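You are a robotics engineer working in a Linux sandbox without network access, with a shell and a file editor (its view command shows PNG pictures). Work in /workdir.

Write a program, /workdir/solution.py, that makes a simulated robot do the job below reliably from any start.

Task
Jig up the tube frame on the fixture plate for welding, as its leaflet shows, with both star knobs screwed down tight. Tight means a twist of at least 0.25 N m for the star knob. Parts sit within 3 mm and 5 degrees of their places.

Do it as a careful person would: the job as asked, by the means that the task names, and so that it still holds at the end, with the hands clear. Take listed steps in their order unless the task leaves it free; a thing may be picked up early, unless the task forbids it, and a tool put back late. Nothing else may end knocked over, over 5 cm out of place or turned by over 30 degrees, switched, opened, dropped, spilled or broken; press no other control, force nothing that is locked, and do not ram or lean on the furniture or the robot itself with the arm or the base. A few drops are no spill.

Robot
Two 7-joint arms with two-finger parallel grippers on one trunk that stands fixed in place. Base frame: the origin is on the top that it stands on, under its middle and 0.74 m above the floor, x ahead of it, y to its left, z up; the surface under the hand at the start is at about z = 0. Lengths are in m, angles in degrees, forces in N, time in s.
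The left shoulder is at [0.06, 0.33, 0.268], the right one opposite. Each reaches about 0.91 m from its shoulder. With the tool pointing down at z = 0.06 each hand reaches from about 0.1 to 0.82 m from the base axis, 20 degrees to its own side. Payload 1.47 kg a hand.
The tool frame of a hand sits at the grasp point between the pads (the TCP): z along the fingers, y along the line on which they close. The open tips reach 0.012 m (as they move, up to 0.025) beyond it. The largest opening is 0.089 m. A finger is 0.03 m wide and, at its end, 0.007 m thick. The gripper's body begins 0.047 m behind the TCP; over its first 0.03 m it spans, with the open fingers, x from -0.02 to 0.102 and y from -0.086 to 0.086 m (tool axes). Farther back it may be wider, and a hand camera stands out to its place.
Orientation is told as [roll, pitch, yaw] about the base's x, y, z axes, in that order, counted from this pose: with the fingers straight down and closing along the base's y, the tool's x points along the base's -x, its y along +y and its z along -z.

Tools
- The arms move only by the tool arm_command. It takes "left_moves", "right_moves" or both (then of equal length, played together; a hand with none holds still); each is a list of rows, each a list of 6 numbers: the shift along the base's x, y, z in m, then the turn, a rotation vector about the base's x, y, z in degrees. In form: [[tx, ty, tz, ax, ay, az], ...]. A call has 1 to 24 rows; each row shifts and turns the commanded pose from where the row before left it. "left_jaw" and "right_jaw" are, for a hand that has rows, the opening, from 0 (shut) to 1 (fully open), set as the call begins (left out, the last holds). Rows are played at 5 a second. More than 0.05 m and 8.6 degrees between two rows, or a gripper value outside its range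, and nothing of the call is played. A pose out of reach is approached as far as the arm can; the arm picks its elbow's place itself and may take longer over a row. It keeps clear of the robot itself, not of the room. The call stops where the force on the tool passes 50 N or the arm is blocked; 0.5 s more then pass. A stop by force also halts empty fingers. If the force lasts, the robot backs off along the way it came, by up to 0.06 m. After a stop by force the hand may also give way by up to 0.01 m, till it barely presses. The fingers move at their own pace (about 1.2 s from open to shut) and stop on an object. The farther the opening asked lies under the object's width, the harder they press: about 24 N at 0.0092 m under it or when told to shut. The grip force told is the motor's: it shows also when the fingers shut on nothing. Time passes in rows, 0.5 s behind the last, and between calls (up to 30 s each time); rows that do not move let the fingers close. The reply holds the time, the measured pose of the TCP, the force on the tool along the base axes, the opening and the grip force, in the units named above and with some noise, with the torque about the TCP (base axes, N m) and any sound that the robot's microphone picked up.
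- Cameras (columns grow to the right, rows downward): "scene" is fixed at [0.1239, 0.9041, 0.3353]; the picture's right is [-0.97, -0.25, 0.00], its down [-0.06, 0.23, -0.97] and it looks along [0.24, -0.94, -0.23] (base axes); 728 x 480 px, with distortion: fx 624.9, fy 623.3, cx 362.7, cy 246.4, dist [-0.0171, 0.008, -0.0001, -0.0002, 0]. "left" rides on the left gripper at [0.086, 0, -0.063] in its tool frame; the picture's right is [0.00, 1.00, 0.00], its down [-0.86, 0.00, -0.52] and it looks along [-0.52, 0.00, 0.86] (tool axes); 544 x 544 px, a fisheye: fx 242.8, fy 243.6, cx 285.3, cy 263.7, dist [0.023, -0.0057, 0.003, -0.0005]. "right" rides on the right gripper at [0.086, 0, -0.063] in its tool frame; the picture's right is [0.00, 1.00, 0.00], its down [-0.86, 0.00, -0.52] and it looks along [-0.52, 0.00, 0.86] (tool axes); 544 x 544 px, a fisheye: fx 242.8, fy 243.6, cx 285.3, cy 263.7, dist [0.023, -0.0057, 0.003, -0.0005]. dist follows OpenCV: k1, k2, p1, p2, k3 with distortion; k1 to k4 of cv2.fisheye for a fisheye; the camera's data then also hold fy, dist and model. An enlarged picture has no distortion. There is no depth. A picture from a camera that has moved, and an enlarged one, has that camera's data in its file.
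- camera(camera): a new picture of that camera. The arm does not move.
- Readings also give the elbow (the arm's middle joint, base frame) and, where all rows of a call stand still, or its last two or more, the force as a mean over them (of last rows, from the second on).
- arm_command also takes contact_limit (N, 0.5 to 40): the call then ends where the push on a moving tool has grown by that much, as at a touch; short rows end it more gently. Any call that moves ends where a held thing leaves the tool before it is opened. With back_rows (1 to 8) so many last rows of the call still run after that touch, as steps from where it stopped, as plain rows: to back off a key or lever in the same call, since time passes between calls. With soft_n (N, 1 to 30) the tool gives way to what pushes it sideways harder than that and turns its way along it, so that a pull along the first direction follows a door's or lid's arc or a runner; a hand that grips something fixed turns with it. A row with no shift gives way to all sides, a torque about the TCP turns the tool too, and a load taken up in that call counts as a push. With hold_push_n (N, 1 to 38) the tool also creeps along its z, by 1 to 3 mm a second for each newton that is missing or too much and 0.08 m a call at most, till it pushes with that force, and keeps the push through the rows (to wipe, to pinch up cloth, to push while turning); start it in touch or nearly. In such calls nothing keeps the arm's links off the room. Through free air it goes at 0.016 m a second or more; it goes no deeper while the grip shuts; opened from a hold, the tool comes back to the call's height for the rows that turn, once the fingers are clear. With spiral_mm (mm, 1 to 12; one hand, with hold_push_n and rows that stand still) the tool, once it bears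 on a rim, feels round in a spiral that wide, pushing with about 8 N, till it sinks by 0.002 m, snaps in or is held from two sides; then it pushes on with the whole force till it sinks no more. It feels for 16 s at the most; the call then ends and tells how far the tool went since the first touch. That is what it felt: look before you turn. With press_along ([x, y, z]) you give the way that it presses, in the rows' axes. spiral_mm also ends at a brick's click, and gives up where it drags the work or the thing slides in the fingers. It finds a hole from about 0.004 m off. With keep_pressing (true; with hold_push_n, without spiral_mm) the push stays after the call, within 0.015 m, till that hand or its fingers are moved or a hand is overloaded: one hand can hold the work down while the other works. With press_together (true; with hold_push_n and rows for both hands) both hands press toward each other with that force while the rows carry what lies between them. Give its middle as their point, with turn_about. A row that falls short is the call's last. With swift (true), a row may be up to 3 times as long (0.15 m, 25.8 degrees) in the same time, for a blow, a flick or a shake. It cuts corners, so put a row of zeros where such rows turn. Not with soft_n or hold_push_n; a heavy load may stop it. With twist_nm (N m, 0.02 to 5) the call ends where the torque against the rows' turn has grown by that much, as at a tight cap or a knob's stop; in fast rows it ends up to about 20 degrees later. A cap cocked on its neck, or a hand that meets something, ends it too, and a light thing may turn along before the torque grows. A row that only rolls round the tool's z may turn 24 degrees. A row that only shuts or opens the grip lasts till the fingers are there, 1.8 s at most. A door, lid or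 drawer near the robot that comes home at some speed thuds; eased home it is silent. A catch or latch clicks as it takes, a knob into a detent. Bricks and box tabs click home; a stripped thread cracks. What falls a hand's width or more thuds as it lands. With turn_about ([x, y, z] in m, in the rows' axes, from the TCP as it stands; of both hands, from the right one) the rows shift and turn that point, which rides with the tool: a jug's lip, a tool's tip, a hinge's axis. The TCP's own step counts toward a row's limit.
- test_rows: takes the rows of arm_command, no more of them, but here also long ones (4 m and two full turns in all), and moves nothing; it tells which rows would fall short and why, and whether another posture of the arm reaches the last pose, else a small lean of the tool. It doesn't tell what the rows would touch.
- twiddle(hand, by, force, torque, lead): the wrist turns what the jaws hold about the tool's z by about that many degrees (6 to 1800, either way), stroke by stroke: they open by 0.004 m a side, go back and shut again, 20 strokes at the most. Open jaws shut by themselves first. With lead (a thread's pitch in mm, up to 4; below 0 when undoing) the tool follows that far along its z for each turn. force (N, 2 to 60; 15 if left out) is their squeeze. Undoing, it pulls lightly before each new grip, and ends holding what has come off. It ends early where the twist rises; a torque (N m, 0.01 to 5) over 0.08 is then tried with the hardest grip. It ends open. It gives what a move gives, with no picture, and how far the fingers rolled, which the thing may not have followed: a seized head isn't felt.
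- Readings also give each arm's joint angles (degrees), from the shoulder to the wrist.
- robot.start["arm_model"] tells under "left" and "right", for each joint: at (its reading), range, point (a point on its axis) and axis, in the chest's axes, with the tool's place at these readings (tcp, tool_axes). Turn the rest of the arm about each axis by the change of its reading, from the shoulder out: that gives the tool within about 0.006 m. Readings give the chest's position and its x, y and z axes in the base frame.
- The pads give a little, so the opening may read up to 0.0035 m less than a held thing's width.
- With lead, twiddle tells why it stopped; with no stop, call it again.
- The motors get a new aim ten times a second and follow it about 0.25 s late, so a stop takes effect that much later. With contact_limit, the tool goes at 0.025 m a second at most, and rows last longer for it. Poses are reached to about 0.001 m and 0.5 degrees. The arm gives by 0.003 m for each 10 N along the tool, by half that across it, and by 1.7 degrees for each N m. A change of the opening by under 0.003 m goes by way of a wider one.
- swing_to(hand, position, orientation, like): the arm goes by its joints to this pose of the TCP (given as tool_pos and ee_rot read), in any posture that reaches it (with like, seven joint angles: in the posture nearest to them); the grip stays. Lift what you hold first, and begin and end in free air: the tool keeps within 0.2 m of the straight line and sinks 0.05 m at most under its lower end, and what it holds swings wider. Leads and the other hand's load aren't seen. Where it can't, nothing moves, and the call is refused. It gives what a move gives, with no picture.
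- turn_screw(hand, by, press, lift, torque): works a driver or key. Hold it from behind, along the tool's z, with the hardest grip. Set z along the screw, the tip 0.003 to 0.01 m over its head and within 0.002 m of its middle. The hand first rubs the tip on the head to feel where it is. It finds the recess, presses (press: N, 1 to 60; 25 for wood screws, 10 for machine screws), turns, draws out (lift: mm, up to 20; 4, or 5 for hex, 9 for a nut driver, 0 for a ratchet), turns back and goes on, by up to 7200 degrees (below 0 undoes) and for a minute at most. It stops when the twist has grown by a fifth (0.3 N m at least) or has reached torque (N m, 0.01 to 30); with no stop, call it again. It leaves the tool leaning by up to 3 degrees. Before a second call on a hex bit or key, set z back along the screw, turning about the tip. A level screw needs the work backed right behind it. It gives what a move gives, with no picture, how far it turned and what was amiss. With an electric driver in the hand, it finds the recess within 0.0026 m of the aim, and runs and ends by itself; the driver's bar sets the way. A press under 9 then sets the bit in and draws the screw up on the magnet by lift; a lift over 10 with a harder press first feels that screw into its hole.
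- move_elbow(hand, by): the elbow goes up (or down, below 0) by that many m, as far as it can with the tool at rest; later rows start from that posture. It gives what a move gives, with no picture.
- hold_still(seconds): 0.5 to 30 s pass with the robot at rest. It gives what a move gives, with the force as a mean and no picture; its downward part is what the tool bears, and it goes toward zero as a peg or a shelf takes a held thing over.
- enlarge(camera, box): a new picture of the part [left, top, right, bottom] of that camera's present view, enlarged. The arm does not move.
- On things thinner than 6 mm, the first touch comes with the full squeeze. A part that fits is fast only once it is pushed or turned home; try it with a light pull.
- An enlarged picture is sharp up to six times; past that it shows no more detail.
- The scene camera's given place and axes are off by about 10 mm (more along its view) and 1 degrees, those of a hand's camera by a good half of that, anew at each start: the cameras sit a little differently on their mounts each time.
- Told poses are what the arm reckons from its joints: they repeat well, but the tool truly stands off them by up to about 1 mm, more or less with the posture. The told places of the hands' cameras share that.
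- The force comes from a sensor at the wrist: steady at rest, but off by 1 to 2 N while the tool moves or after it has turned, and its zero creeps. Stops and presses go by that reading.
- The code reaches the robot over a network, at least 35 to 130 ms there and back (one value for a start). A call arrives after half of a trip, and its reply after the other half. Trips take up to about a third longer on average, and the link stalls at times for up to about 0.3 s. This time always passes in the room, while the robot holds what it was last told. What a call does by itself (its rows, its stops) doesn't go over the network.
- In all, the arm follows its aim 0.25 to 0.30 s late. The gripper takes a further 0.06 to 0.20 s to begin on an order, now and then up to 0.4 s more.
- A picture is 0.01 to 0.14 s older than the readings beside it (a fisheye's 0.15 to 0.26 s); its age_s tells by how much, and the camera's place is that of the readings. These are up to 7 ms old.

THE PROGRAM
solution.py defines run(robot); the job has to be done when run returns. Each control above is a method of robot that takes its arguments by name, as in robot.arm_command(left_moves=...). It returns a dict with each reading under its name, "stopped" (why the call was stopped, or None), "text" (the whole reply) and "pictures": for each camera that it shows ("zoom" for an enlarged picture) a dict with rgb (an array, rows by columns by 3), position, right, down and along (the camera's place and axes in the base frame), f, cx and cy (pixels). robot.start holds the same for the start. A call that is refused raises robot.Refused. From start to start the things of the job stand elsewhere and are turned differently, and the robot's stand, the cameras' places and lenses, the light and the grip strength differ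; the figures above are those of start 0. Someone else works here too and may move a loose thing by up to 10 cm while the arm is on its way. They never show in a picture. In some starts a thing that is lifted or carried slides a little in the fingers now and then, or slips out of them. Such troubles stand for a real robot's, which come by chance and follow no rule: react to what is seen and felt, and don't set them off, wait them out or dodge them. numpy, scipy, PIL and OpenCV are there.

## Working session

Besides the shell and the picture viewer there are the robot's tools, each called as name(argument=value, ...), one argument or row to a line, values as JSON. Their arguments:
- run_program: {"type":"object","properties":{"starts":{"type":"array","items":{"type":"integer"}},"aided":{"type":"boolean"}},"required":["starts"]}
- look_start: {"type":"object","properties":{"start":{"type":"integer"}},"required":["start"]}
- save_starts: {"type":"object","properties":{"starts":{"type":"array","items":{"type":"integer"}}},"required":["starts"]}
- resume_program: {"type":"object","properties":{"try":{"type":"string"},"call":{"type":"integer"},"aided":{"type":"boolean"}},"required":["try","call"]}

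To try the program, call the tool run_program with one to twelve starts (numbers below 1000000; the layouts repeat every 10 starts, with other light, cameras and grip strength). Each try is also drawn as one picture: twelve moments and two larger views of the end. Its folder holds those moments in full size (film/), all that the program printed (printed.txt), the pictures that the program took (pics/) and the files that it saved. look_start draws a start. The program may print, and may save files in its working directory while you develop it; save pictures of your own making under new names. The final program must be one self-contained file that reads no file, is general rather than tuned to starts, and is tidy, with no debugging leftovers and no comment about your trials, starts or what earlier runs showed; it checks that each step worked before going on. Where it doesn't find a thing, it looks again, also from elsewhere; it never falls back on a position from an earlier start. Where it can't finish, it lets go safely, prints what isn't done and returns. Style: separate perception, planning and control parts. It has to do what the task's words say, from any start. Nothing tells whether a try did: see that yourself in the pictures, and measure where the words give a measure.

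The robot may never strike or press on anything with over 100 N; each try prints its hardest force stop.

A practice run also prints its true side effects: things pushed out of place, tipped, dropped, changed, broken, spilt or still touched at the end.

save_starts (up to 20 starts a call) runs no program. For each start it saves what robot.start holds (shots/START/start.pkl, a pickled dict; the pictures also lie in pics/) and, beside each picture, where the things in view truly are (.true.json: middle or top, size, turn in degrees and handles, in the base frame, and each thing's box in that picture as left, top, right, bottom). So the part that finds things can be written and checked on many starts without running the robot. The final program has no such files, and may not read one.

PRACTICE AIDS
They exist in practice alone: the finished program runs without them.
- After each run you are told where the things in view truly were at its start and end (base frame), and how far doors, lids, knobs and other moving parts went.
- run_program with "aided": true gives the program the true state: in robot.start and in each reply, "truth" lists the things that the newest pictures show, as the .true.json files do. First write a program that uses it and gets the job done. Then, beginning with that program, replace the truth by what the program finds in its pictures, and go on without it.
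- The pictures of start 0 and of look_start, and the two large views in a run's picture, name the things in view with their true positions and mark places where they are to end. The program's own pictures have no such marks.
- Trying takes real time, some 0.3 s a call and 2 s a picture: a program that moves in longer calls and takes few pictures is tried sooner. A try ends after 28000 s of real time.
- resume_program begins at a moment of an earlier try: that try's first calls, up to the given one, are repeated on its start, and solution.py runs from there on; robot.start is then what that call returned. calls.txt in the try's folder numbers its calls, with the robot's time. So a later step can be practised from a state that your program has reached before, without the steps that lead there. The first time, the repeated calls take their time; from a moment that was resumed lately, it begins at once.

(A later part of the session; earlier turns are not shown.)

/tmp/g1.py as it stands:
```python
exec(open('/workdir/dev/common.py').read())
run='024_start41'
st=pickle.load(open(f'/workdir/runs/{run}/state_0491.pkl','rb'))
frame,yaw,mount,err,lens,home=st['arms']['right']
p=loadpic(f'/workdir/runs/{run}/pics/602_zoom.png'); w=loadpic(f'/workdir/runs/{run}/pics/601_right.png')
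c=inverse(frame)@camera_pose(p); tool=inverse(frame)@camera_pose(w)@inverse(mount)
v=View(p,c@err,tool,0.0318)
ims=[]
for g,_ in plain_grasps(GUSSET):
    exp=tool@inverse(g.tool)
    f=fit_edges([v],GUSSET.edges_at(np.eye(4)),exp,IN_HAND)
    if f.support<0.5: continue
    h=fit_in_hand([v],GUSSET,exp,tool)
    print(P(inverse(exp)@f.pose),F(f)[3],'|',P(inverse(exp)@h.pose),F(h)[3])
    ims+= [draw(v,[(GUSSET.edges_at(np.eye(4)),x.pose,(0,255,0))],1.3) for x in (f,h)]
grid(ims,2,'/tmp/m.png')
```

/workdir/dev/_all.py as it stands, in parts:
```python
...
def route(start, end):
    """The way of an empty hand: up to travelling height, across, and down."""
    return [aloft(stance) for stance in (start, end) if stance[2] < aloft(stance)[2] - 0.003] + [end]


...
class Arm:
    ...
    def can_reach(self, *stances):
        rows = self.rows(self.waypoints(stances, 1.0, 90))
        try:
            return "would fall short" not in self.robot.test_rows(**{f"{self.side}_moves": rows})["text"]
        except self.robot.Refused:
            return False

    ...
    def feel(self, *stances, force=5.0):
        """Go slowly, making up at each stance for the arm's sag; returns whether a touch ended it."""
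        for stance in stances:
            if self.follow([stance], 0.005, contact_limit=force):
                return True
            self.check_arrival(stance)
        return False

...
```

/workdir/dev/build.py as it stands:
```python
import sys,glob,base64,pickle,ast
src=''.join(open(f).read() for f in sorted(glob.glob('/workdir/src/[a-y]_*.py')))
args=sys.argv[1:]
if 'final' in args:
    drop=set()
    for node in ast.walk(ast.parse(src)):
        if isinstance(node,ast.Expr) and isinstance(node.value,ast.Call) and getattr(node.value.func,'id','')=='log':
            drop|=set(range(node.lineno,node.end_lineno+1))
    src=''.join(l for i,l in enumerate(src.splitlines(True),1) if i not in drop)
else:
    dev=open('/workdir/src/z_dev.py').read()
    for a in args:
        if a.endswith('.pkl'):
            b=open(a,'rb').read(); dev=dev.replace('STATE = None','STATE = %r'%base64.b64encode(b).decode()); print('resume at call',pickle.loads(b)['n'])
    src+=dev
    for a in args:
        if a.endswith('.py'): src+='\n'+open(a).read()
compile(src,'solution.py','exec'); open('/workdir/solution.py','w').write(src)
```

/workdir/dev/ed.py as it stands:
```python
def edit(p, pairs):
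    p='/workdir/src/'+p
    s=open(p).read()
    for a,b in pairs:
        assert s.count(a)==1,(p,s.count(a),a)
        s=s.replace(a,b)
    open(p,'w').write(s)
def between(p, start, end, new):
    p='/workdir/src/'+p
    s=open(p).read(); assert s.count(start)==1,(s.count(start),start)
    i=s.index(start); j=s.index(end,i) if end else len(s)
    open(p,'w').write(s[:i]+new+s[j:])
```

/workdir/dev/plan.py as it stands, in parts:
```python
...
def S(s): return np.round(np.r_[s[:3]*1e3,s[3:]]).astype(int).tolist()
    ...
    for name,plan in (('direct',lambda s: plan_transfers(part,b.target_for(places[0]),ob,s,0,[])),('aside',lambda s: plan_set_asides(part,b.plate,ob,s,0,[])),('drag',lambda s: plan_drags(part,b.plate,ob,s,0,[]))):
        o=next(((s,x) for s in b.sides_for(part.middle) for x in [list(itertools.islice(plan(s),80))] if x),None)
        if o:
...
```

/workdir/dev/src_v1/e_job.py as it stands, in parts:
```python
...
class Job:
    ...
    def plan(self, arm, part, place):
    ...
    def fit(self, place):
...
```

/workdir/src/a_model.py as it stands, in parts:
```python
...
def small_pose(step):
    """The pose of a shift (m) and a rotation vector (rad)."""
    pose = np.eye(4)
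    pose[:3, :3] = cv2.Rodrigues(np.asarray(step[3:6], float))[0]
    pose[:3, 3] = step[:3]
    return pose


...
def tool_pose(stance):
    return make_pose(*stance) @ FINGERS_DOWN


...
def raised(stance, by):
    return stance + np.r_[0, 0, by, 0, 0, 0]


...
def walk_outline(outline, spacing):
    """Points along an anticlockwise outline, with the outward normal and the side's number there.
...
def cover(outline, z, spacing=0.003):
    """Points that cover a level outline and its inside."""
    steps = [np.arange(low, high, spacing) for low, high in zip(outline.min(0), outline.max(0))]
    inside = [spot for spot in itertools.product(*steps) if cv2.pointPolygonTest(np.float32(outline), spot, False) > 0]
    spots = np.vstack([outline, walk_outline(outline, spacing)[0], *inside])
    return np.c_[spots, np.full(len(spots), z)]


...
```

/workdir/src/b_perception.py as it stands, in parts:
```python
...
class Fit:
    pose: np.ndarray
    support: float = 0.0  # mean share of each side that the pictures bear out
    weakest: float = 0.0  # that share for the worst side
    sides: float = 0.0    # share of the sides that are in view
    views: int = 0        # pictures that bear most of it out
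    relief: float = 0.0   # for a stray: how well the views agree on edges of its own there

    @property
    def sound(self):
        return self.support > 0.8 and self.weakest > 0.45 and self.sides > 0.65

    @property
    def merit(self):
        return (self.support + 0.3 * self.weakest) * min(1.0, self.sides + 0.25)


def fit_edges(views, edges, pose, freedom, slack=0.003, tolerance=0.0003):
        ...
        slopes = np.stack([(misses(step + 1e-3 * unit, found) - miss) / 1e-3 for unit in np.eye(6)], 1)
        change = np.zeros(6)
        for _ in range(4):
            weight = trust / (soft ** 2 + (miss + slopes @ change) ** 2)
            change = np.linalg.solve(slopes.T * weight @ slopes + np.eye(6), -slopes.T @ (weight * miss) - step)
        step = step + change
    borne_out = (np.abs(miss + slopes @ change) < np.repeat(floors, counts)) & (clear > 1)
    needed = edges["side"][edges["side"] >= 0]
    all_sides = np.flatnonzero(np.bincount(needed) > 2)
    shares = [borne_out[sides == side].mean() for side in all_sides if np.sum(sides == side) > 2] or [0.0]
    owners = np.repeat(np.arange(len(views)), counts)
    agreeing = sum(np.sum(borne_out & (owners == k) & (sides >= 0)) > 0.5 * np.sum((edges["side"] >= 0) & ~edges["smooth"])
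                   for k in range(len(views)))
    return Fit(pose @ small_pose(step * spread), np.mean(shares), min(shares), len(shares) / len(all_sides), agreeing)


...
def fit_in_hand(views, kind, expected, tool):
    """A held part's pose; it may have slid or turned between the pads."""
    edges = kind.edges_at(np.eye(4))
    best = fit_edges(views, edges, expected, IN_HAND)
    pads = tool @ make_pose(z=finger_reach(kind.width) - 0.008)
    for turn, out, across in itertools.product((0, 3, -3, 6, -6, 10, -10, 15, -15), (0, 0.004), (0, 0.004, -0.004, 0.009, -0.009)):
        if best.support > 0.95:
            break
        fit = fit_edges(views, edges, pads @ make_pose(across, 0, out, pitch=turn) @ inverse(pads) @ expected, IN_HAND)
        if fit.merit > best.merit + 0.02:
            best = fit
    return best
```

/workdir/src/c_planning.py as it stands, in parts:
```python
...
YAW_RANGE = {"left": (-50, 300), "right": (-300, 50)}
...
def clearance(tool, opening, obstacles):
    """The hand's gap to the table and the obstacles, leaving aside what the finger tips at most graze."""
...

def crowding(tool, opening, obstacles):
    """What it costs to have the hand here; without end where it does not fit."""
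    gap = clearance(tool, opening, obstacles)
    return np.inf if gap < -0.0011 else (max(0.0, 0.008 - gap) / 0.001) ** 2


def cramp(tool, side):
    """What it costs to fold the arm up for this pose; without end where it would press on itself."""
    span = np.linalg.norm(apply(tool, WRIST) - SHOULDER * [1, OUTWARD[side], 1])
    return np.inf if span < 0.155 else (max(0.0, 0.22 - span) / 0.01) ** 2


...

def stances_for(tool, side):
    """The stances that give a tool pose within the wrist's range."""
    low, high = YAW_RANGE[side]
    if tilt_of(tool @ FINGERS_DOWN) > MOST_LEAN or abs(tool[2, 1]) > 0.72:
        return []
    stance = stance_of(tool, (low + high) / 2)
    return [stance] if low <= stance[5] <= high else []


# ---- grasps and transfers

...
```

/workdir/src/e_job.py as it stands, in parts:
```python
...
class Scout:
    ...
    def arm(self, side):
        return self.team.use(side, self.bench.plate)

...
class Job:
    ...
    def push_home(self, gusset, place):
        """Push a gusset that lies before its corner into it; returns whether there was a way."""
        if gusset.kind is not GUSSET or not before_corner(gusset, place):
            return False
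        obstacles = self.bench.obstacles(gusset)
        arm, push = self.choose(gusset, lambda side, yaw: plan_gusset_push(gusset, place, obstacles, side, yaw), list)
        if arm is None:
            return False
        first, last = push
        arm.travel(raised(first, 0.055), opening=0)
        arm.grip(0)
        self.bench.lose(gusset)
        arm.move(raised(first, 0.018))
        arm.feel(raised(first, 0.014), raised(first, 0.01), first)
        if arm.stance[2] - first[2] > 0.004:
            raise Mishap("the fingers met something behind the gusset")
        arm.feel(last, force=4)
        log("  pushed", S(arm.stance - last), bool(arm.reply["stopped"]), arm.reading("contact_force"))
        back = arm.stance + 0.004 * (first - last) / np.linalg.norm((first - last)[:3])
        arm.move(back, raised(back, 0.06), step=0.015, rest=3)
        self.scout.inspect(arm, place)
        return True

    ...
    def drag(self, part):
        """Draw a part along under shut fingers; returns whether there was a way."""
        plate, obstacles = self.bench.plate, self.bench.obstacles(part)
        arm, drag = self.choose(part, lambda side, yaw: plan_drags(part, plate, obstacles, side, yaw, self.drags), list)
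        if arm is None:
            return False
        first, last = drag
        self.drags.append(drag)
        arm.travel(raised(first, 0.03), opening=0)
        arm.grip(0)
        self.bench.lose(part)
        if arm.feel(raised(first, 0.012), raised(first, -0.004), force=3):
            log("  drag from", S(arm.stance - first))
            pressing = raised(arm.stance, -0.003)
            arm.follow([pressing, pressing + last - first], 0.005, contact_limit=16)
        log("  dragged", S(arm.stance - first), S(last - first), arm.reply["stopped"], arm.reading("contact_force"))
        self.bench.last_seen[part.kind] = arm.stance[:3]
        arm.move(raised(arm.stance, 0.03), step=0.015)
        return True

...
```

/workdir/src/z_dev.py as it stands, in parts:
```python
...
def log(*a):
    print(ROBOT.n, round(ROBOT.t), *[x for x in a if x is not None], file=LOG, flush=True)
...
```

View /tmp/m.png

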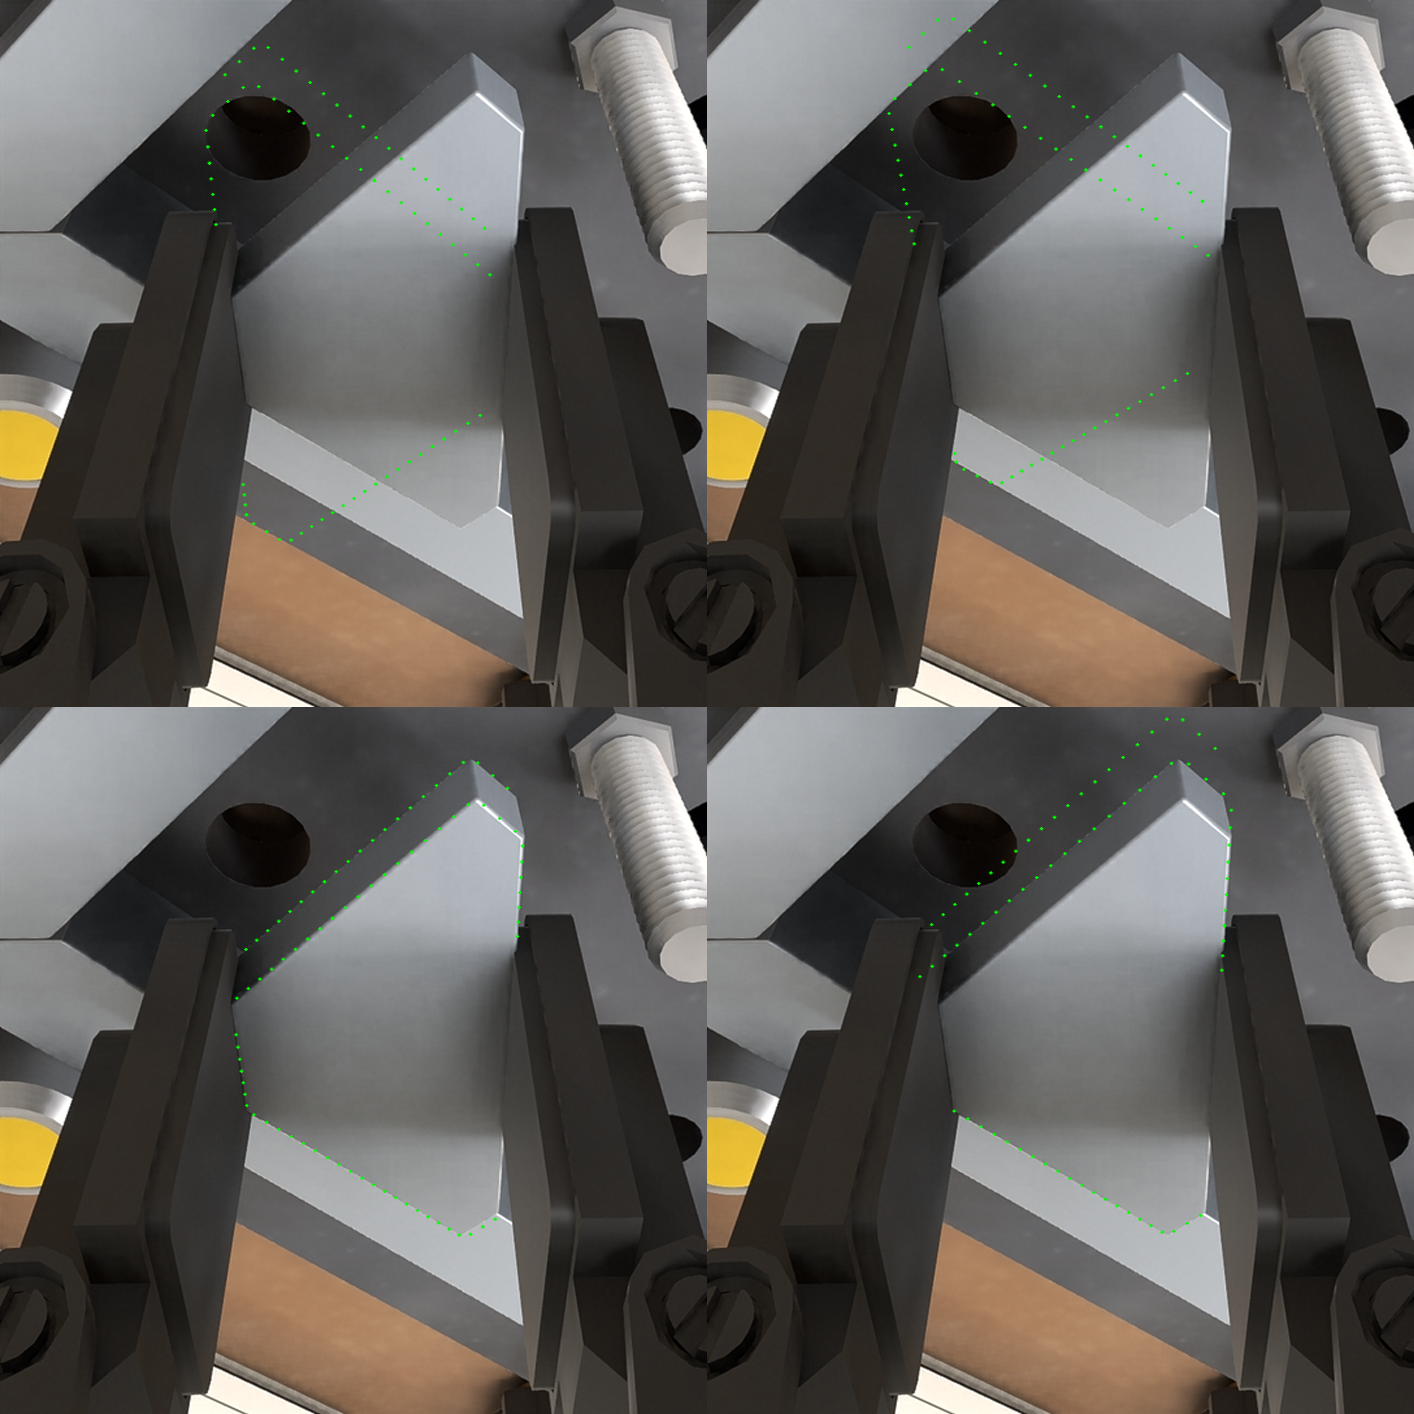

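```bash
cd /workdir && cat runs/0{19,21,24}*/log.txt | grep pushed | grep -v home | awk '{print $4,$5,$10}' | tr -d '[],' | awk '{printf "%.0f%s ", sqrt($1*$1+$2*$2), substr($3,1,1)}'; echo; python3 - <<'EOF'
exec(open('/workdir/dev/ed.py').read())
edit('b_perception.py',[
('''    relief: float = 0.0   # for''','''    whole: float = 0.0    # share that they bear out of all edges, the inessential ones too
    relief: float = 0.0   # for'''),
('''    all_sides = np.flatnonzero(np.bincount(needed) > 2)
''','''    all_sides = np.flatnonzero(np.bincount(needed) > 3)
'''),
('''    return Fit(pose @ small_pose(step * spread), np.mean(shares), min(shares), len(shares) / len(all_sides), agreeing)
''','''    return Fit(pose @ small_pose(step * spread), np.mean(shares), min(shares), len(shares) / len(all_sides), agreeing,
               borne_out.mean())
'''),
('''        if fit.merit > best.merit + 0.02:
''','''        if fit.merit > best.merit + 0.02 and fit.whole > best.whole - 0.04:
'''),
])
edit('a_model.py',[('walk_outline(outline, spacing)[0], *inside','walk_outline(outline, 0.0025)[0], *inside')])
edit('c_planning.py',[
('''    low, high = YAW_RANGE[side]
    for _, shift in sorted(options, key=lambda option: option[0]):
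        stances = [np.r_[top, 0, 0, turn] for turn in range(low + 5, high, 15)]
        ways = [[tool_pose(along) for along in np.linspace(stance, stance + shift, 8)] for stance in stances]
        costs = [sum(cramp(tool, side) + crowding(tool, 0, obstacles) for tool in way) + 0.02 * abs(stance[5] - yaw)
                 for stance, way in zip(stances, ways)]
        yield from ((stances[k], stances[k] + shift) for k in np.argsort(costs)[:3] if costs[k] < np.inf)
''','''
    def cost_of(first, shift):
        tools = [tool_pose(stance) for stance in np.linspace(first, first + shift, 6)]
        return max(cramp(tool, side) + crowding(tool, 0, obstacles, 0.0012) for tool in tools) + 0.02 * abs(first[5] - yaw)

    for _, shift in sorted(options, key=lambda option: option[0]):
        ways = [(cost_of(first, shift) + 1000 * ahead, first) for ahead in (0, 0.004, 0.008) for turn in turns_for(side, 15)
                for first in [np.r_[top, 0, 0, turn] + ahead * shift / np.linalg.norm(shift)]]
        yield from ((first, first + shift) for cost, first in sorted(ways, key=lambda way: way[0])[:3] if cost < np.inf)
'''),
('''def crowding(tool, opening, obstacles):
    """What it costs to have the hand here; without end where it does not fit."""
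    gap = clearance(tool, opening, obstacles)
    return np.inf if gap < -0.0011 else''','''def crowding(tool, opening, obstacles, least_gap=-0.0011):
    """What it costs to have the hand here; without end where it does not fit."""
    gap = clearance(tool, opening, obstacles)
    return np.inf if gap < least_gap else'''),
('''def stances_for(tool, side):''','''def turns_for(side, step):
    """Yaws within the wrist's range."""
    low, high = YAW_RANGE[side]
    return [yaw for yaw in range(-360, 360, step) if low < yaw < high]


def stances_for(tool, side):'''),
('''    low, high = YAW_RANGE[side]
    for yaw in range(low + 20, high, 30):
''','''    for yaw in turns_for(side, 30):
'''),
('''    low, high = YAW_RANGE[side]
    for turn in sorted([yaw, *range(low + 5, high, 45)], key''','''    for turn in sorted([yaw, *turns_for(side, 45)], key'''),
])
edit('e_job.py',[
('''        if arm.feel(raised(first, 0.012), raised(first, -0.004), force=3):
            log("  drag from", S(arm.stance - first))
''','''        if arm.feel(raised(first, 0.012), raised(first, -0.004), force=3) and arm.stance[2] - first[2] < 0.008:
            log("  drag from", S(arm.stance - first))
'''),
('''        arm.feel(last, force=4)
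''','''        if arm.feel(last, force=4) and np.linalg.norm((arm.stance - last)[:2]) > 0.004:
            arm.feel(last, force=6)
'''),
])
EOF
OMP_NUM_THREADS=1 python3 /tmp/g1.py; export OMP_NUM_THREADS=1; python3 dev/plan.py runs/024_start40/seek_0{800,212}.pkl > /tmp/o1 & python3 dev/plan.py runs/024_start41/seek_0{213,417,941}.pkl > /tmp/o2; wait; cat /tmp/o1 /tmp/o2
```

```text
0F 1F 1F 1F 1F 0F 1F 1F 1F 0F 1F 1F 0F 1F 1F 1F 1F 1F 1F 1F 0F 1F 1F 0F 13T 1F 1F 0F 1F 
([-1.29, -1.05, -0.18], 0.7, 0.63) sup 1.00 weak 1.00 sides 1.00 views 1 | ([-1.29, -1.05, -0.18], 0.7, 0.63) sup 1.00 weak 1.00 sides 1.00 views 1
t40 0800 mp bar 1 [464, 10, 6]  drag right 61 [472, 9, 36, 0, 0, -90] [32, -4] 65
t40 0212 g tube 1 [189, 39, 10]  drag left 61 [181, 39, 44, 0, 0, 90] [-24, 0] 41
t41 0213 g tube 2 [465, 10, 10]  drag right 66 [472, 5, 44, 0, 0, -90] [25, -19] 35
t41 0417 gusset 1 [177, -14, 4]  drag right 69 [177, -14, 32, 0, 0, -30] [-16, 2] 59
t41 0941 washer 1 [187, 31, 2]  aside left 80 [177, 32, 25, 0, -1, -3] [151, 38, 25, 0, 0, -30] 0.0082 16
```

```bash
cd /workdir && python3 - <<'EOF'
exec(open('/workdir/dev/ed.py').read())
between('e_job.py','''            options = list(itertools.islice(plan(side''','''        return None, None''','''            refused = set()
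            for option in itertools.islice(plan(side, self.team.arms[side].stance[5]), 80):
                arm, (first, *others) = self.scout.arm(side), way(option)
                if first.tobytes() not in refused:
                    if arm.can_reach(*route(arm.stance, first), *others):
                        log("  chose", side, S(first), S(others[-1]), len(refused))
                        return arm, option
                    if not arm.can_reach(*route(arm.stance, first)):
                        refused.add(first.tobytes())
            log("  no option", side, len(refused))
''')
EOF
sed -i 's/list(itertools.islice(plan(s),80))/list(itertools.islice(plan(s),1))/' dev/plan.py
sed -i 's/^PICK, NDROPS = .*/PICK, NDROPS = list(range(18)), 3/; s/^CAP, MINUTES = .*/CAP, MINUTES = 1900, 70/' dev/inject.py; python3 dev/build.py dev/inject.py; nproc; uptime
```

```text
2
 16:37:51 up 11:48,  0 users,  load average: 1.28, 0.78, 0.55
```

run_program(
  starts=[42,43,44,45,46,47],
  aided=true,
)

```text
start 42: the program ran to its end; ended at 2352 s after 1584 calls; force stops 1, the hardest at 50 N; side effects: fj long0 is still touched; picture: runs/025_start42/film.png
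truly, at the start (base frame, m): stop pin middle [0.227, -0.19, 0.029], turned -90.0 degrees; stop pin middle [0.227, -0.242, 0.029], turned -90.0 degrees; stop pin middle [0.227, -0.294, 0.029], turned -90.0 degrees; stop pin middle [0.279, -0.19, 0.029], turned -90.0 degrees; stop pin middle [0.279, -0.242, 0.029], turned -90.0 degrees; stop pin middle [0.279, -0.294, 0.029], turned -90.0 degrees; long tube middle [0.285, 0.214, 0.01], turned -5.0 degrees; short tube middle [0.248, 0.311, 0.01], turned 4.0 degrees; corner gusset middle [0.373, -0.202, 0.016], turned -90.0 degrees; clamp bar middle [0.445, -0.294, 0.006], turned 0.0 degrees; clamp washer middle [0.334, -0.21, 0.014], turned -90.0 degrees; long tube middle [0.319, 0.263, 0.01], turned -2.0 degrees; short tube middle [0.269, 0.357, 0.01], turned 1.0 degrees; corner gusset middle [0.373, -0.282, 0.016], turned -90.0 degrees; clamp bar middle [0.498, -0.249, 0.006], turned -6.0 degrees; clamp washer middle [0.334, -0.272, 0.014], turned -90.0 degrees
truly, at the end (base frame, m): stop pin middle [0.327, -0.11, 0.039], turned 33.0 degrees; stop pin middle [0.227, 0.09, 0.039], turned -79.0 degrees; stop pin middle [0.227, -0.06, 0.039], turned -79.0 degrees; stop pin middle [0.327, 0.14, 0.039], turned -101.0 degrees; stop pin middle [0.427, 0.09, 0.039], turned -87.0 degrees; stop pin middle [0.427, -0.06, 0.039], turned -82.0 degrees; long tube middle [0.251, 0.017, 0.062], turned 90.0 degrees; short tube middle [0.329, -0.088, 0.044], turned 1.0 degrees; corner gusset middle [0.373, -0.202, 0.016], turned -90.0 degrees; clamp bar middle [0.445, -0.294, 0.006], turned 0.0 degrees; long tube middle [0.404, 0.015, 0.044], turned 91.0 degrees; short tube middle [0.36, 0.214, 0.01], turned -179.0 degrees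; clamp bar middle [0.498, -0.249, 0.006], turned -6.0 degrees; star knob middle [0.479, 0.132, 0.01], turned -118.0 degrees; star knob middle [0.476, 0.321, 0.01], turned -69.0 degrees; blue gauge middle [0.402, 0.455, 0.027], turned -90.0 degrees
vance(self, place)
                                                    ~~~~~~~~~~~~~^^^^^^^^^^^^^
  File "solution.py", line 1878, in advance
    elif not (self.push_home(part, place) or self.bring(part, place) or self.make_room(bench.uppermost(part))):
                                             ~~~~~~~~~~^^^^^^^^^^^^^
  File "solution.py", line 1926, in bring
    arm.move(raised(arm.stance, goal[2] + kind.entry + 0.013 - arm.stance[2]), step=0.01, rest=3)
    ~~~~~~~~^^^^^^^^^^^^^^^^^^^^^^^^^^^^^^^^^^^^^^^^^^^^^^^^^^^^^^^^^^^^^^^^^^^^^^^^^^^^^^^^^^^^^
  File "solution.py", line 2254, in move
    return plain(self, *stances, step=step, rest=rest, opening=opening)
  File "solution.py", line 1566, in move
    raise Stuck(f"the {self.side} arm was blocked")
<run_path>.Stuck: the right arm was blocked

During handling of the above exception, another exception occurred:

Traceback (most recent call last):
  File "solution.py", line 2227, in run
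    if not STATE: return plain_run(robot)
                         ~~~~~~~~~^^^^^^^
  File "solution.py", line 2159, in run
    job.work()
    ~~~~~~~~^^
  File "solution.py", line 1844, in work
    self.fill_all()
    ~~~~~~~~~~~~~^^
  File "solution.py", line 1859, in fill_all
    self.recover(mishap)
    ~~~~~~~~~~~~^^^^^^^^
  File "solution.py", line 2122, in recover
    self.put_away(arm)
    ~~~~~~~~~~~~~^^^^^
  File "solution.py", line 2140, in put_away
    return self.set_down(arm, put)
           ~~~~~~~~~~~~~^^^^^^^^^^
  File "solution.py", line 2091, in set_down
    arm.move(*carrying_route(grasp, arm.stance, raised(put, 0.014), self.bench), step=0.03)
    ~~~~~~~~^^^^^^^^^^^^^^^^^^^^^^^^^^^^^^^^^^^^^^^^^^^^^^^^^^^^^^^^^^^^^^^^^^^^^^^^^^^^^^^
  File "solution.py", line 2254, in move
    return plain(self, *stances, step=step, rest=rest, opening=opening)
  File "solution.py", line 1564, in move
    if self.follow(stances, step, rest, opening):
       ~~~~~~~~~~~^^^^^^^^^^^^^^^^^^^^^^^^^^^^^^
  File "solution.py", line 1548, in follow
    stopped = self.command(self.rows(leg), None if first else opening, **options)
  File "solution.py", line 1527, in command
    self.reply = self.robot.arm_command(**{f"{self.side}_moves": rows}, **options)
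                 ~~~~~~~~~~~~~~~~~~~~~~^^^^^^^^^^^^^^^^^^^^^^^^^^^^^^^^^^^^^^^^^^^
  File "solution.py", line 2184, in call
    if s.n > s.cap or time.time() > s.end: raise SystemExit("CAP")
                                           ^^^^^^^^^^^^^^^^^^^^^^^
SystemExit: CAP

start 43: the program ran to its end; ended at 2080 s after 1412 calls; force stops 0; side effects: none; picture: runs/025_start43/film.png
truly, at the start (base frame, m): stop pin middle [0.227, -0.19, 0.029], turned -90.0 degrees; stop pin middle [0.227, -0.242, 0.029], turned -90.0 degrees; stop pin middle [0.227, -0.294, 0.029], turned -90.0 degrees; stop pin middle [0.279, -0.19, 0.029], turned -90.0 degrees; stop pin middle [0.279, -0.242, 0.029], turned -90.0 degrees; stop pin middle [0.279, -0.294, 0.029], turned -90.0 degrees; long tube middle [0.329, 0.193, 0.01], turned 0.0 degrees; short tube middle [0.341, 0.31, 0.01], turned 3.0 degrees; corner gusset middle [0.373, -0.202, 0.016], turned -90.0 degrees; clamp bar middle [0.44, -0.288, 0.006], turned 2.0 degrees; clamp washer middle [0.334, -0.21, 0.014], turned -90.0 degrees; long tube middle [0.323, 0.236, 0.01], turned 0.0 degrees; short tube middle [0.258, 0.366, 0.01], turned 0.0 degrees; corner gusset middle [0.373, -0.282, 0.016], turned -90.0 degrees; clamp bar middle [0.495, -0.274, 0.006], turned -7.0 degrees; clamp washer middle [0.334, -0.272, 0.014], turned -90.0 degrees
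truly, at the end (base frame, m): stop pin middle [0.427, 0.09, 0.039], turned -89.0 degrees; stop pin middle [0.427, -0.06, 0.039], turned -101.0 degrees; stop pin middle [0.327, -0.11, 0.039], turned -90.0 degrees; stop pin middle [0.327, 0.14, 0.039], turned -90.0 degrees; stop pin middle [0.227, 0.09, 0.039], turned -82.0 degrees; stop pin middle [0.227, -0.06, 0.039], turned -90.0 degrees; long tube middle [0.25, 0.015, 0.044], turned -90.0 degrees; short tube middle [0.328, -0.088, 0.044], turned 0.0 degrees; corner gusset middle [0.359, -0.223, 0.015], turned -85.0 degrees; clamp bar middle [0.44, -0.288, 0.006], turned 2.0 degrees; clamp washer middle [0.318, -0.242, 0.01], turned -72.0 degrees; long tube middle [0.405, 0.015, 0.044], turned 90.0 degrees; short tube middle [0.327, 0.117, 0.044], turned 180.0 degrees; corner gusset middle [0.373, -0.282, 0.016], turned -90.0 degrees; clamp bar middle [0.495, -0.274, 0.006], turned -7.0 degrees; clamp washer middle [0.334, -0.272, 0.014], turned -90.0 degrees
Trying again: the stop pin slipped out of the fingers.
Trying again: the long tube slipped out of the fingers.
Trying again: the short tube slipped out of the fingers.
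Trying again: the corner gusset slipped out of the fingers.
Trying again: the hands cannot get at the corner gusset.
Trying again: the hands cannot get at the corner gusset.
Trying again: the hands cannot get at the corner gusset.
Trying again: the hands cannot get at the corner gusset.
Trying again: the hands cannot get at the corner gusset.
Trying again: the hands cannot get at the corner gusset.
Trying again: the hands cannot get at the corner gusset.
Trying again: the hands cannot get at the corner gusset.
Trying again: the hands cannot get at the corner gusset.
Trying again: the hands cannot get at the corner gusset.
Trying again: the hands cannot get at the corner gusset.
Trying again: the hands cannot get at the corner gusset.
Trying again: the hands cannot get at the corner gusset.
Trying again: the hands cannot get at the corner gusset.
Trying again: the hands cannot get at the corner gusset.
Giving up: no way was found to fit a corner gusset.
Not in place: corner gusset, corner gusset, clamp bar, clamp bar, clamp washer, clamp washer, star knob, star knob

start 44: the program ran to its end; ended at 2430 s after 1900 calls; force stops 0; side effects: fj bar0 is still touched; picture: runs/025_start44/film.png
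truly, at the start (base frame, m): stop pin middle [0.227, -0.19, 0.029], turned -90.0 degrees; stop pin middle [0.227, -0.242, 0.029], turned -90.0 degrees; stop pin middle [0.227, -0.294, 0.029], turned -90.0 degrees; stop pin middle [0.279, -0.19, 0.029], turned -90.0 degrees; stop pin middle [0.279, -0.242, 0.029], turned -90.0 degrees; stop pin middle [0.279, -0.294, 0.029], turned -90.0 degrees; long tube middle [0.334, 0.208, 0.01], turned 6.0 degrees; short tube middle [0.352, 0.312, 0.01], turned -1.0 degrees; corner gusset middle [0.373, -0.202, 0.016], turned -90.0 degrees; clamp bar middle [0.442, -0.257, 0.006], turned 0.0 degrees; clamp washer middle [0.334, -0.21, 0.014], turned -90.0 degrees; long tube middle [0.312, 0.261, 0.01], turned 1.0 degrees; short tube middle [0.302, 0.359, 0.01], turned -4.0 degrees; corner gusset middle [0.373, -0.282, 0.016], turned -90.0 degrees; clamp bar middle [0.494, -0.233, 0.006], turned -2.0 degrees; clamp washer middle [0.334, -0.272, 0.014], turned -90.0 degrees
truly, at the end (base frame, m): stop pin middle [0.427, 0.09, 0.039], turned -90.0 degrees; stop pin middle [0.427, -0.06, 0.039], turned -90.0 degrees; stop pin middle [0.327, -0.11, 0.039], turned -104.0 degrees; stop pin middle [0.327, 0.14, 0.039], turned -90.0 degrees; stop pin middle [0.227, 0.09, 0.039], turned -90.0 degrees; stop pin middle [0.227, -0.06, 0.039], turned -88.0 degrees; long tube middle [0.249, 0.015, 0.044], turned -90.0 degrees; short tube middle [0.328, -0.088, 0.044], turned 0.0 degrees; corner gusset middle [0.377, -0.06, 0.038], turned 45.0 degrees; clamp bar middle [0.328, -0.035, 0.099], turned 90.0 degrees; clamp washer middle [0.328, 0.065, 0.068], turned -90.0 degrees; long tube middle [0.405, 0.015, 0.044], turned 90.0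 degrees; short tube middle [0.328, 0.118, 0.044], turned -180.0 degrees; corner gusset middle [0.278, 0.089, 0.038], turned -135.0 degrees; clamp bar middle [0.327, 0.065, 0.06], turned -90.0 degrees; clamp washer middle [0.327, -0.054, 0.039], turned 87.0 degrees
Trying again: the stop pin slipped out of the fingers.
Trying again: the short tube slipped out of the fingers.
Trying again: the fingers met something on their way to the clamp bar.
Trying again: the clamp washer slipped out of the fingers.
Traceback (most recent call last):
  File "solution.py", line 2227, in run
    if not STATE: return plain_run(robot)
                         ~~~~~~~~~^^^^^^^
  File "solution.py", line 2159, in run
    job.work()
    ~~~~~~~~^^
  File "solution.py", line 1844, in work
    self.fill_all()
    ~~~~~~~~~~~~~^^
  File "solution.py", line 1855, in fill_all
    self.advance(place)
    ~~~~~~~~~~~~^^^^^^^
  File "solution.py", line 2240, in advance
    now[0] = self.bench.places.index(place); return plain_advance(self, place)
                                                    ~~~~~~~~~~~~~^^^^^^^^^^^^^
  File "solution.py", line 1878, in advance
    elif not (self.push_home(part, place) or self.bring(part, place) or self.make_room(bench.uppermost(part))):
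                                             ~~~~~~~~~~^^^^^^^^^^^^^
  File "solution.py", line 1923, in bring
    if self.lower(arm, target, goal):
       ~~~~~~~~~~^^^^^^^^^^^^^^^^^^^
  File "solution.py", line 1993, in lower
    arm.feel(*descent(goal, place))
    ~~~~~~~~^^^^^^^^^^^^^^^^^^^^^^^
  File "solution.py", line 1572, in feel
    if self.follow([stance], 0.005, contact_limit=force):
       ~~~~~~~~~~~^^^^^^^^^^^^^^^^^^^^^^^^^^^^^^^^^^^^^^
  File "solution.py", line 1548, in follow
    stopped = self.command(self.rows(leg), None if first else opening, **options)
  File "solution.py", line 1527, in command
    self.reply = self.robot.arm_command(**{f"{self.side}_moves": rows}, **options)
                 ~~~~~~~~~~~~~~~~~~~~~~^^^^^^^^^^^^^^^^^^^^^^^^^^^^^^^^^^^^^^^^^^^
  File "solution.py", line 2184, in call
    if s.n > s.cap or time.time() > s.end: raise SystemExit("CAP")
                                           ^^^^^^^^^^^^^^^^^^^^^^^
SystemExit: CAP

start 45: the program ran to its end; ended at 1952 s after 1900 calls; force stops 0; side effects: none; picture: runs/025_start45/film.png
truly, at the start (base frame, m): stop pin middle [0.227, -0.09, 0.029], turned -90.0 degrees; stop pin middle [0.227, -0.142, 0.029], turned -90.0 degrees; stop pin middle [0.227, -0.194, 0.029], turned -90.0 degrees; stop pin middle [0.279, -0.09, 0.029], turned -90.0 degrees; stop pin middle [0.279, -0.142, 0.029], turned -90.0 degrees; stop pin middle [0.279, -0.194, 0.029], turned -90.0 degrees; long tube middle [0.295, 0.309, 0.01], turned 0.0 degrees; short tube middle [0.307, 0.401, 0.01], turned -1.0 degrees; corner gusset middle [0.373, -0.102, 0.016], turned -90.0 degrees; clamp bar middle [0.45, -0.2, 0.006], turned -2.0 degrees; clamp washer middle [0.334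, -0.11, 0.014], turned -90.0 degrees; long tube middle [0.317, 0.358, 0.01], turned 0.0 degrees; short tube middle [0.165, 0.463, 0.01], turned -2.0 degrees; corner gusset middle [0.373, -0.182, 0.016], turned -90.0 degrees; clamp bar middle [0.509, -0.119, 0.006], turned 0.0 degrees; clamp washer middle [0.334, -0.172, 0.014], turned -90.0 degrees
truly, at the end (base frame, m): stop pin middle [0.427, 0.19, 0.039], turned -83.0 degrees; stop pin middle [0.427, 0.04, 0.039], turned -90.0 degrees; stop pin middle [0.327, -0.01, 0.039], turned -90.0 degrees; stop pin middle [0.327, 0.24, 0.039], turned -90.0 degrees; stop pin middle [0.227, 0.19, 0.039], turned -90.0 degrees; stop pin middle [0.227, 0.04, 0.039], turned -90.0 degrees; long tube middle [0.249, 0.115, 0.044], turned -90.0 degrees; short tube middle [0.327, 0.012, 0.044], turned 0.0 degrees; corner gusset middle [0.373, -0.102, 0.016], turned -90.0 degrees; clamp bar middle [0.45, -0.2, 0.006], turned -2.0 degrees; clamp washer middle [0.334, -0.11, 0.014], turned -90.0 degrees; long tube middle [0.405, 0.115, 0.044], turned 90.0 degrees; short tube middle [0.211, 0.351, 0.01], turned -58.0 degrees; corner gusset middle [0.373, -0.182, 0.016], turned -90.0 degrees; clamp bar middle [0.509, -0.119, 0.006], turned 0.0 degrees; clamp washer middle [0.334, -0.172, 0.014], turned -90.0 degrees
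 slipped out of the fingers.
Trying again: the hands cannot get at the short tube.
Trying again: the hands cannot get at the short tube.
Trying again: the hands cannot get at the short tube.
Trying again: the hands cannot get at the short tube.
Trying again: the hands cannot get at the short tube.
Trying again: the hands cannot get at the short tube.
Trying again: the hands cannot get at the short tube.
Trying again: the hands cannot get at the short tube.
Trying again: the hands cannot get at the short tube.
Trying again: the hands cannot get at the short tube.
Trying again: the hands cannot get at the short tube.
Trying again: the hands cannot get at the short tube.
Traceback (most recent call last):
  File "solution.py", line 2227, in run
    if not STATE: return plain_run(robot)
                         ~~~~~~~~~^^^^^^^
  File "solution.py", line 2159, in run
    job.work()
    ~~~~~~~~^^
  File "solution.py", line 1844, in work
    self.fill_all()
    ~~~~~~~~~~~~~^^
  File "solution.py", line 1855, in fill_all
    self.advance(place)
    ~~~~~~~~~~~~^^^^^^^
  File "solution.py", line 2240, in advance
    now[0] = self.bench.places.index(place); return plain_advance(self, place)
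                                                    ~~~~~~~~~~~~~^^^^^^^^^^^^^
  File "solution.py", line 1878, in advance
    elif not (self.push_home(part, place) or self.bring(part, place) or self.make_room(bench.uppermost(part))):
                                                                        ~~~~~~~~~~~~~~^^^^^^^^^^^^^^^^^^^^^^^
  File "solution.py", line 2076, in make_room
    or self.drag(part))
       ~~~~~~~~~^^^^^^
  File "solution.py", line 2100, in drag
    arm, drag = self.choose(part, lambda side, yaw: plan_drags(part, plate, obstacles, side, yaw, self.drags), list)
                ~~~~~~~~~~~^^^^^^^^^^^^^^^^^^^^^^^^^^^^^^^^^^^^^^^^^^^^^^^^^^^^^^^^^^^^^^^^^^^^^^^^^^^^^^^^^^^^^^^^^
  File "solution.py", line 1890, in choose
    if arm.can_reach(*route(arm.stance, first), *others):
       ~~~~~~~~~~~~~^^^^^^^^^^^^^^^^^^^^^^^^^^^^^^^^^^^^
  File "solution.py", line 1536, in can_reach
    return "would fall short" not in self.robot.test_rows(**{f"{self.side}_moves": rows})["text"]
                                     ~~~~~~~~~~~~~~~~~~~~^^^^^^^^^^^^^^^^^^^^^^^^^^^^^^^^
  File "solution.py", line 2184, in call
    if s.n > s.cap or time.time() > s.end: raise SystemExit("CAP")
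                                           ^^^^^^^^^^^^^^^^^^^^^^^
SystemExit: CAP

start 46: the program ran to its end; ended at 2242 s after 1770 calls; force stops 0; side effects: none; picture: runs/025_start46/film.png
truly, at the start (base frame, m): stop pin middle [0.227, -0.19, 0.029], turned -90.0 degrees; stop pin middle [0.227, -0.242, 0.029], turned -90.0 degrees; stop pin middle [0.227, -0.294, 0.029], turned -90.0 degrees; stop pin middle [0.279, -0.19, 0.029], turned -90.0 degrees; stop pin middle [0.279, -0.242, 0.029], turned -90.0 degrees; stop pin middle [0.279, -0.294, 0.029], turned -90.0 degrees; long tube middle [0.274, 0.213, 0.01], turned -3.0 degrees; short tube middle [0.317, 0.309, 0.01], turned 3.0 degrees; corner gusset middle [0.373, -0.202, 0.016], turned -90.0 degrees; clamp bar middle [0.441, -0.269, 0.006], turned 2.0 degrees; clamp washer middle [0.334, -0.21, 0.014], turned -90.0 degrees; long tube middle [0.317, 0.258, 0.01], turned 0.0 degrees; short tube middle [0.32, 0.349, 0.01], turned 0.0 degrees; corner gusset middle [0.373, -0.282, 0.016], turned -90.0 degrees; clamp bar middle [0.503, -0.289, 0.006], turned 1.0 degrees; clamp washer middle [0.334, -0.272, 0.014], turned -90.0 degrees
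truly, at the end (base frame, m): 
Trying again: the clamp bar slipped out of the fingers.
Trying again: the clamp washer slipped out of the fingers.
Giving up: no way was found to fit a clamp bar.
Not in place: clamp bar, clamp washer, clamp washer, star knob, star knob

start 47: the program ran to its end; ended at 1485 s after 892 calls; force stops 0; side effects: none; picture: runs/025_start47/film.png
truly, at the start (base frame, m): stop pin middle [0.227, -0.19, 0.029], turned -90.0 degrees; stop pin middle [0.227, -0.242, 0.029], turned -90.0 degrees; stop pin middle [0.227, -0.294, 0.029], turned -90.0 degrees; stop pin middle [0.279, -0.19, 0.029], turned -90.0 degrees; stop pin middle [0.279, -0.242, 0.029], turned -90.0 degrees; stop pin middle [0.279, -0.294, 0.029], turned -90.0 degrees; long tube middle [0.191, 0.193, 0.01], turned 0.0 degrees; short tube middle [0.246, 0.31, 0.01], turned -5.0 degrees; corner gusset middle [0.373, -0.202, 0.016], turned -90.0 degrees; clamp bar middle [0.444, -0.257, 0.006], turned 1.0 degrees; clamp washer middle [0.334, -0.21, 0.014], turned -90.0 degrees; long tube middle [0.282, 0.258, 0.01], turned -4.0 degrees; short tube middle [0.306, 0.359, 0.01], turned -1.0 degrees; corner gusset middle [0.373, -0.282, 0.016], turned -90.0 degrees; clamp bar middle [0.505, -0.294, 0.006], turned 0.0 degrees; clamp washer middle [0.334, -0.272, 0.014], turned -90.0 degrees
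truly, at the end (base frame, m): stop pin middle [0.427, 0.09, 0.039], turned -90.0 degrees; stop pin middle [0.427, -0.06, 0.039], turned -90.0 degrees; stop pin middle [0.327, -0.11, 0.039], turned -90.0 degrees; stop pin middle [0.327, 0.14, 0.039], turned -90.0 degrees; stop pin middle [0.227, 0.09, 0.039], turned -90.0 degrees; stop pin middle [0.227, -0.06, 0.039], turned -90.0 degrees; long tube middle [0.249, 0.016, 0.044], turned -90.0 degrees; short tube middle [0.326, -0.088, 0.044], turned -1.0 degrees; corner gusset middle [0.377, -0.06, 0.038], turned 45.0 degrees; clamp bar middle [0.326, 0.065, 0.06], turned -90.0 degrees; clamp washer middle [0.326, 0.065, 0.068], turned -90.0 degrees; long tube middle [0.405, 0.016, 0.044], turned 90.0 degrees; short tube middle [0.327, 0.118, 0.044], turned 180.0 degrees; corner gusset middle [0.277, 0.09, 0.038], turned -135.0 degrees; clamp bar middle [0.327, -0.034, 0.06], turned -90.0 degrees; clamp washer middle [0.327, -0.034, 0.068], turned -90.0 degrees
Trying again: the long tube is not where it was.
Trying again: the right arm fell short.
Trying again: the short tube slipped out of the fingers.
Trying again: the corner gusset slipped out of the fingers.
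Trying again: the clamp bar slipped out of the fingers.
Trying again: the clamp bar slipped out of the fingers.
The frame is jigged up.
```

```bash
cd /workdir; ls runs | tail -20; cat dev/lg.sh; wc -l src/*.py
```

```text
019_start27
019_start28
019_start29
019_start30
019_start31
020_start0
021_start32
021_start33
021_start34
021_start36
022_start32
023_start25
024_start40
024_start41
025_start42
025_start43
025_start44
025_start45
025_start46
025_start47
#!/bin/bash
# lg.sh run pattern
grep -v 'TEXT arm_command \["' runs/$1/log.txt | sed 's/sup 1.00 weak 1.00 sides 1.00/OK/; s/ sides 1.00//; s/views /v/; s/, /,/g; s/\([0-9]\.[0-9][0-9][0-9][0-9]\)[0-9]*/\1/g' | grep -E "${2:-.}" | cut -c1-${3:-140}
   326 src/a_model.py
   566 src/b_perception.py
   561 src/c_planning.py
   191 src/d_control.py
   518 src/e_job.py
    71 src/z_dev.py
  2233 total
```

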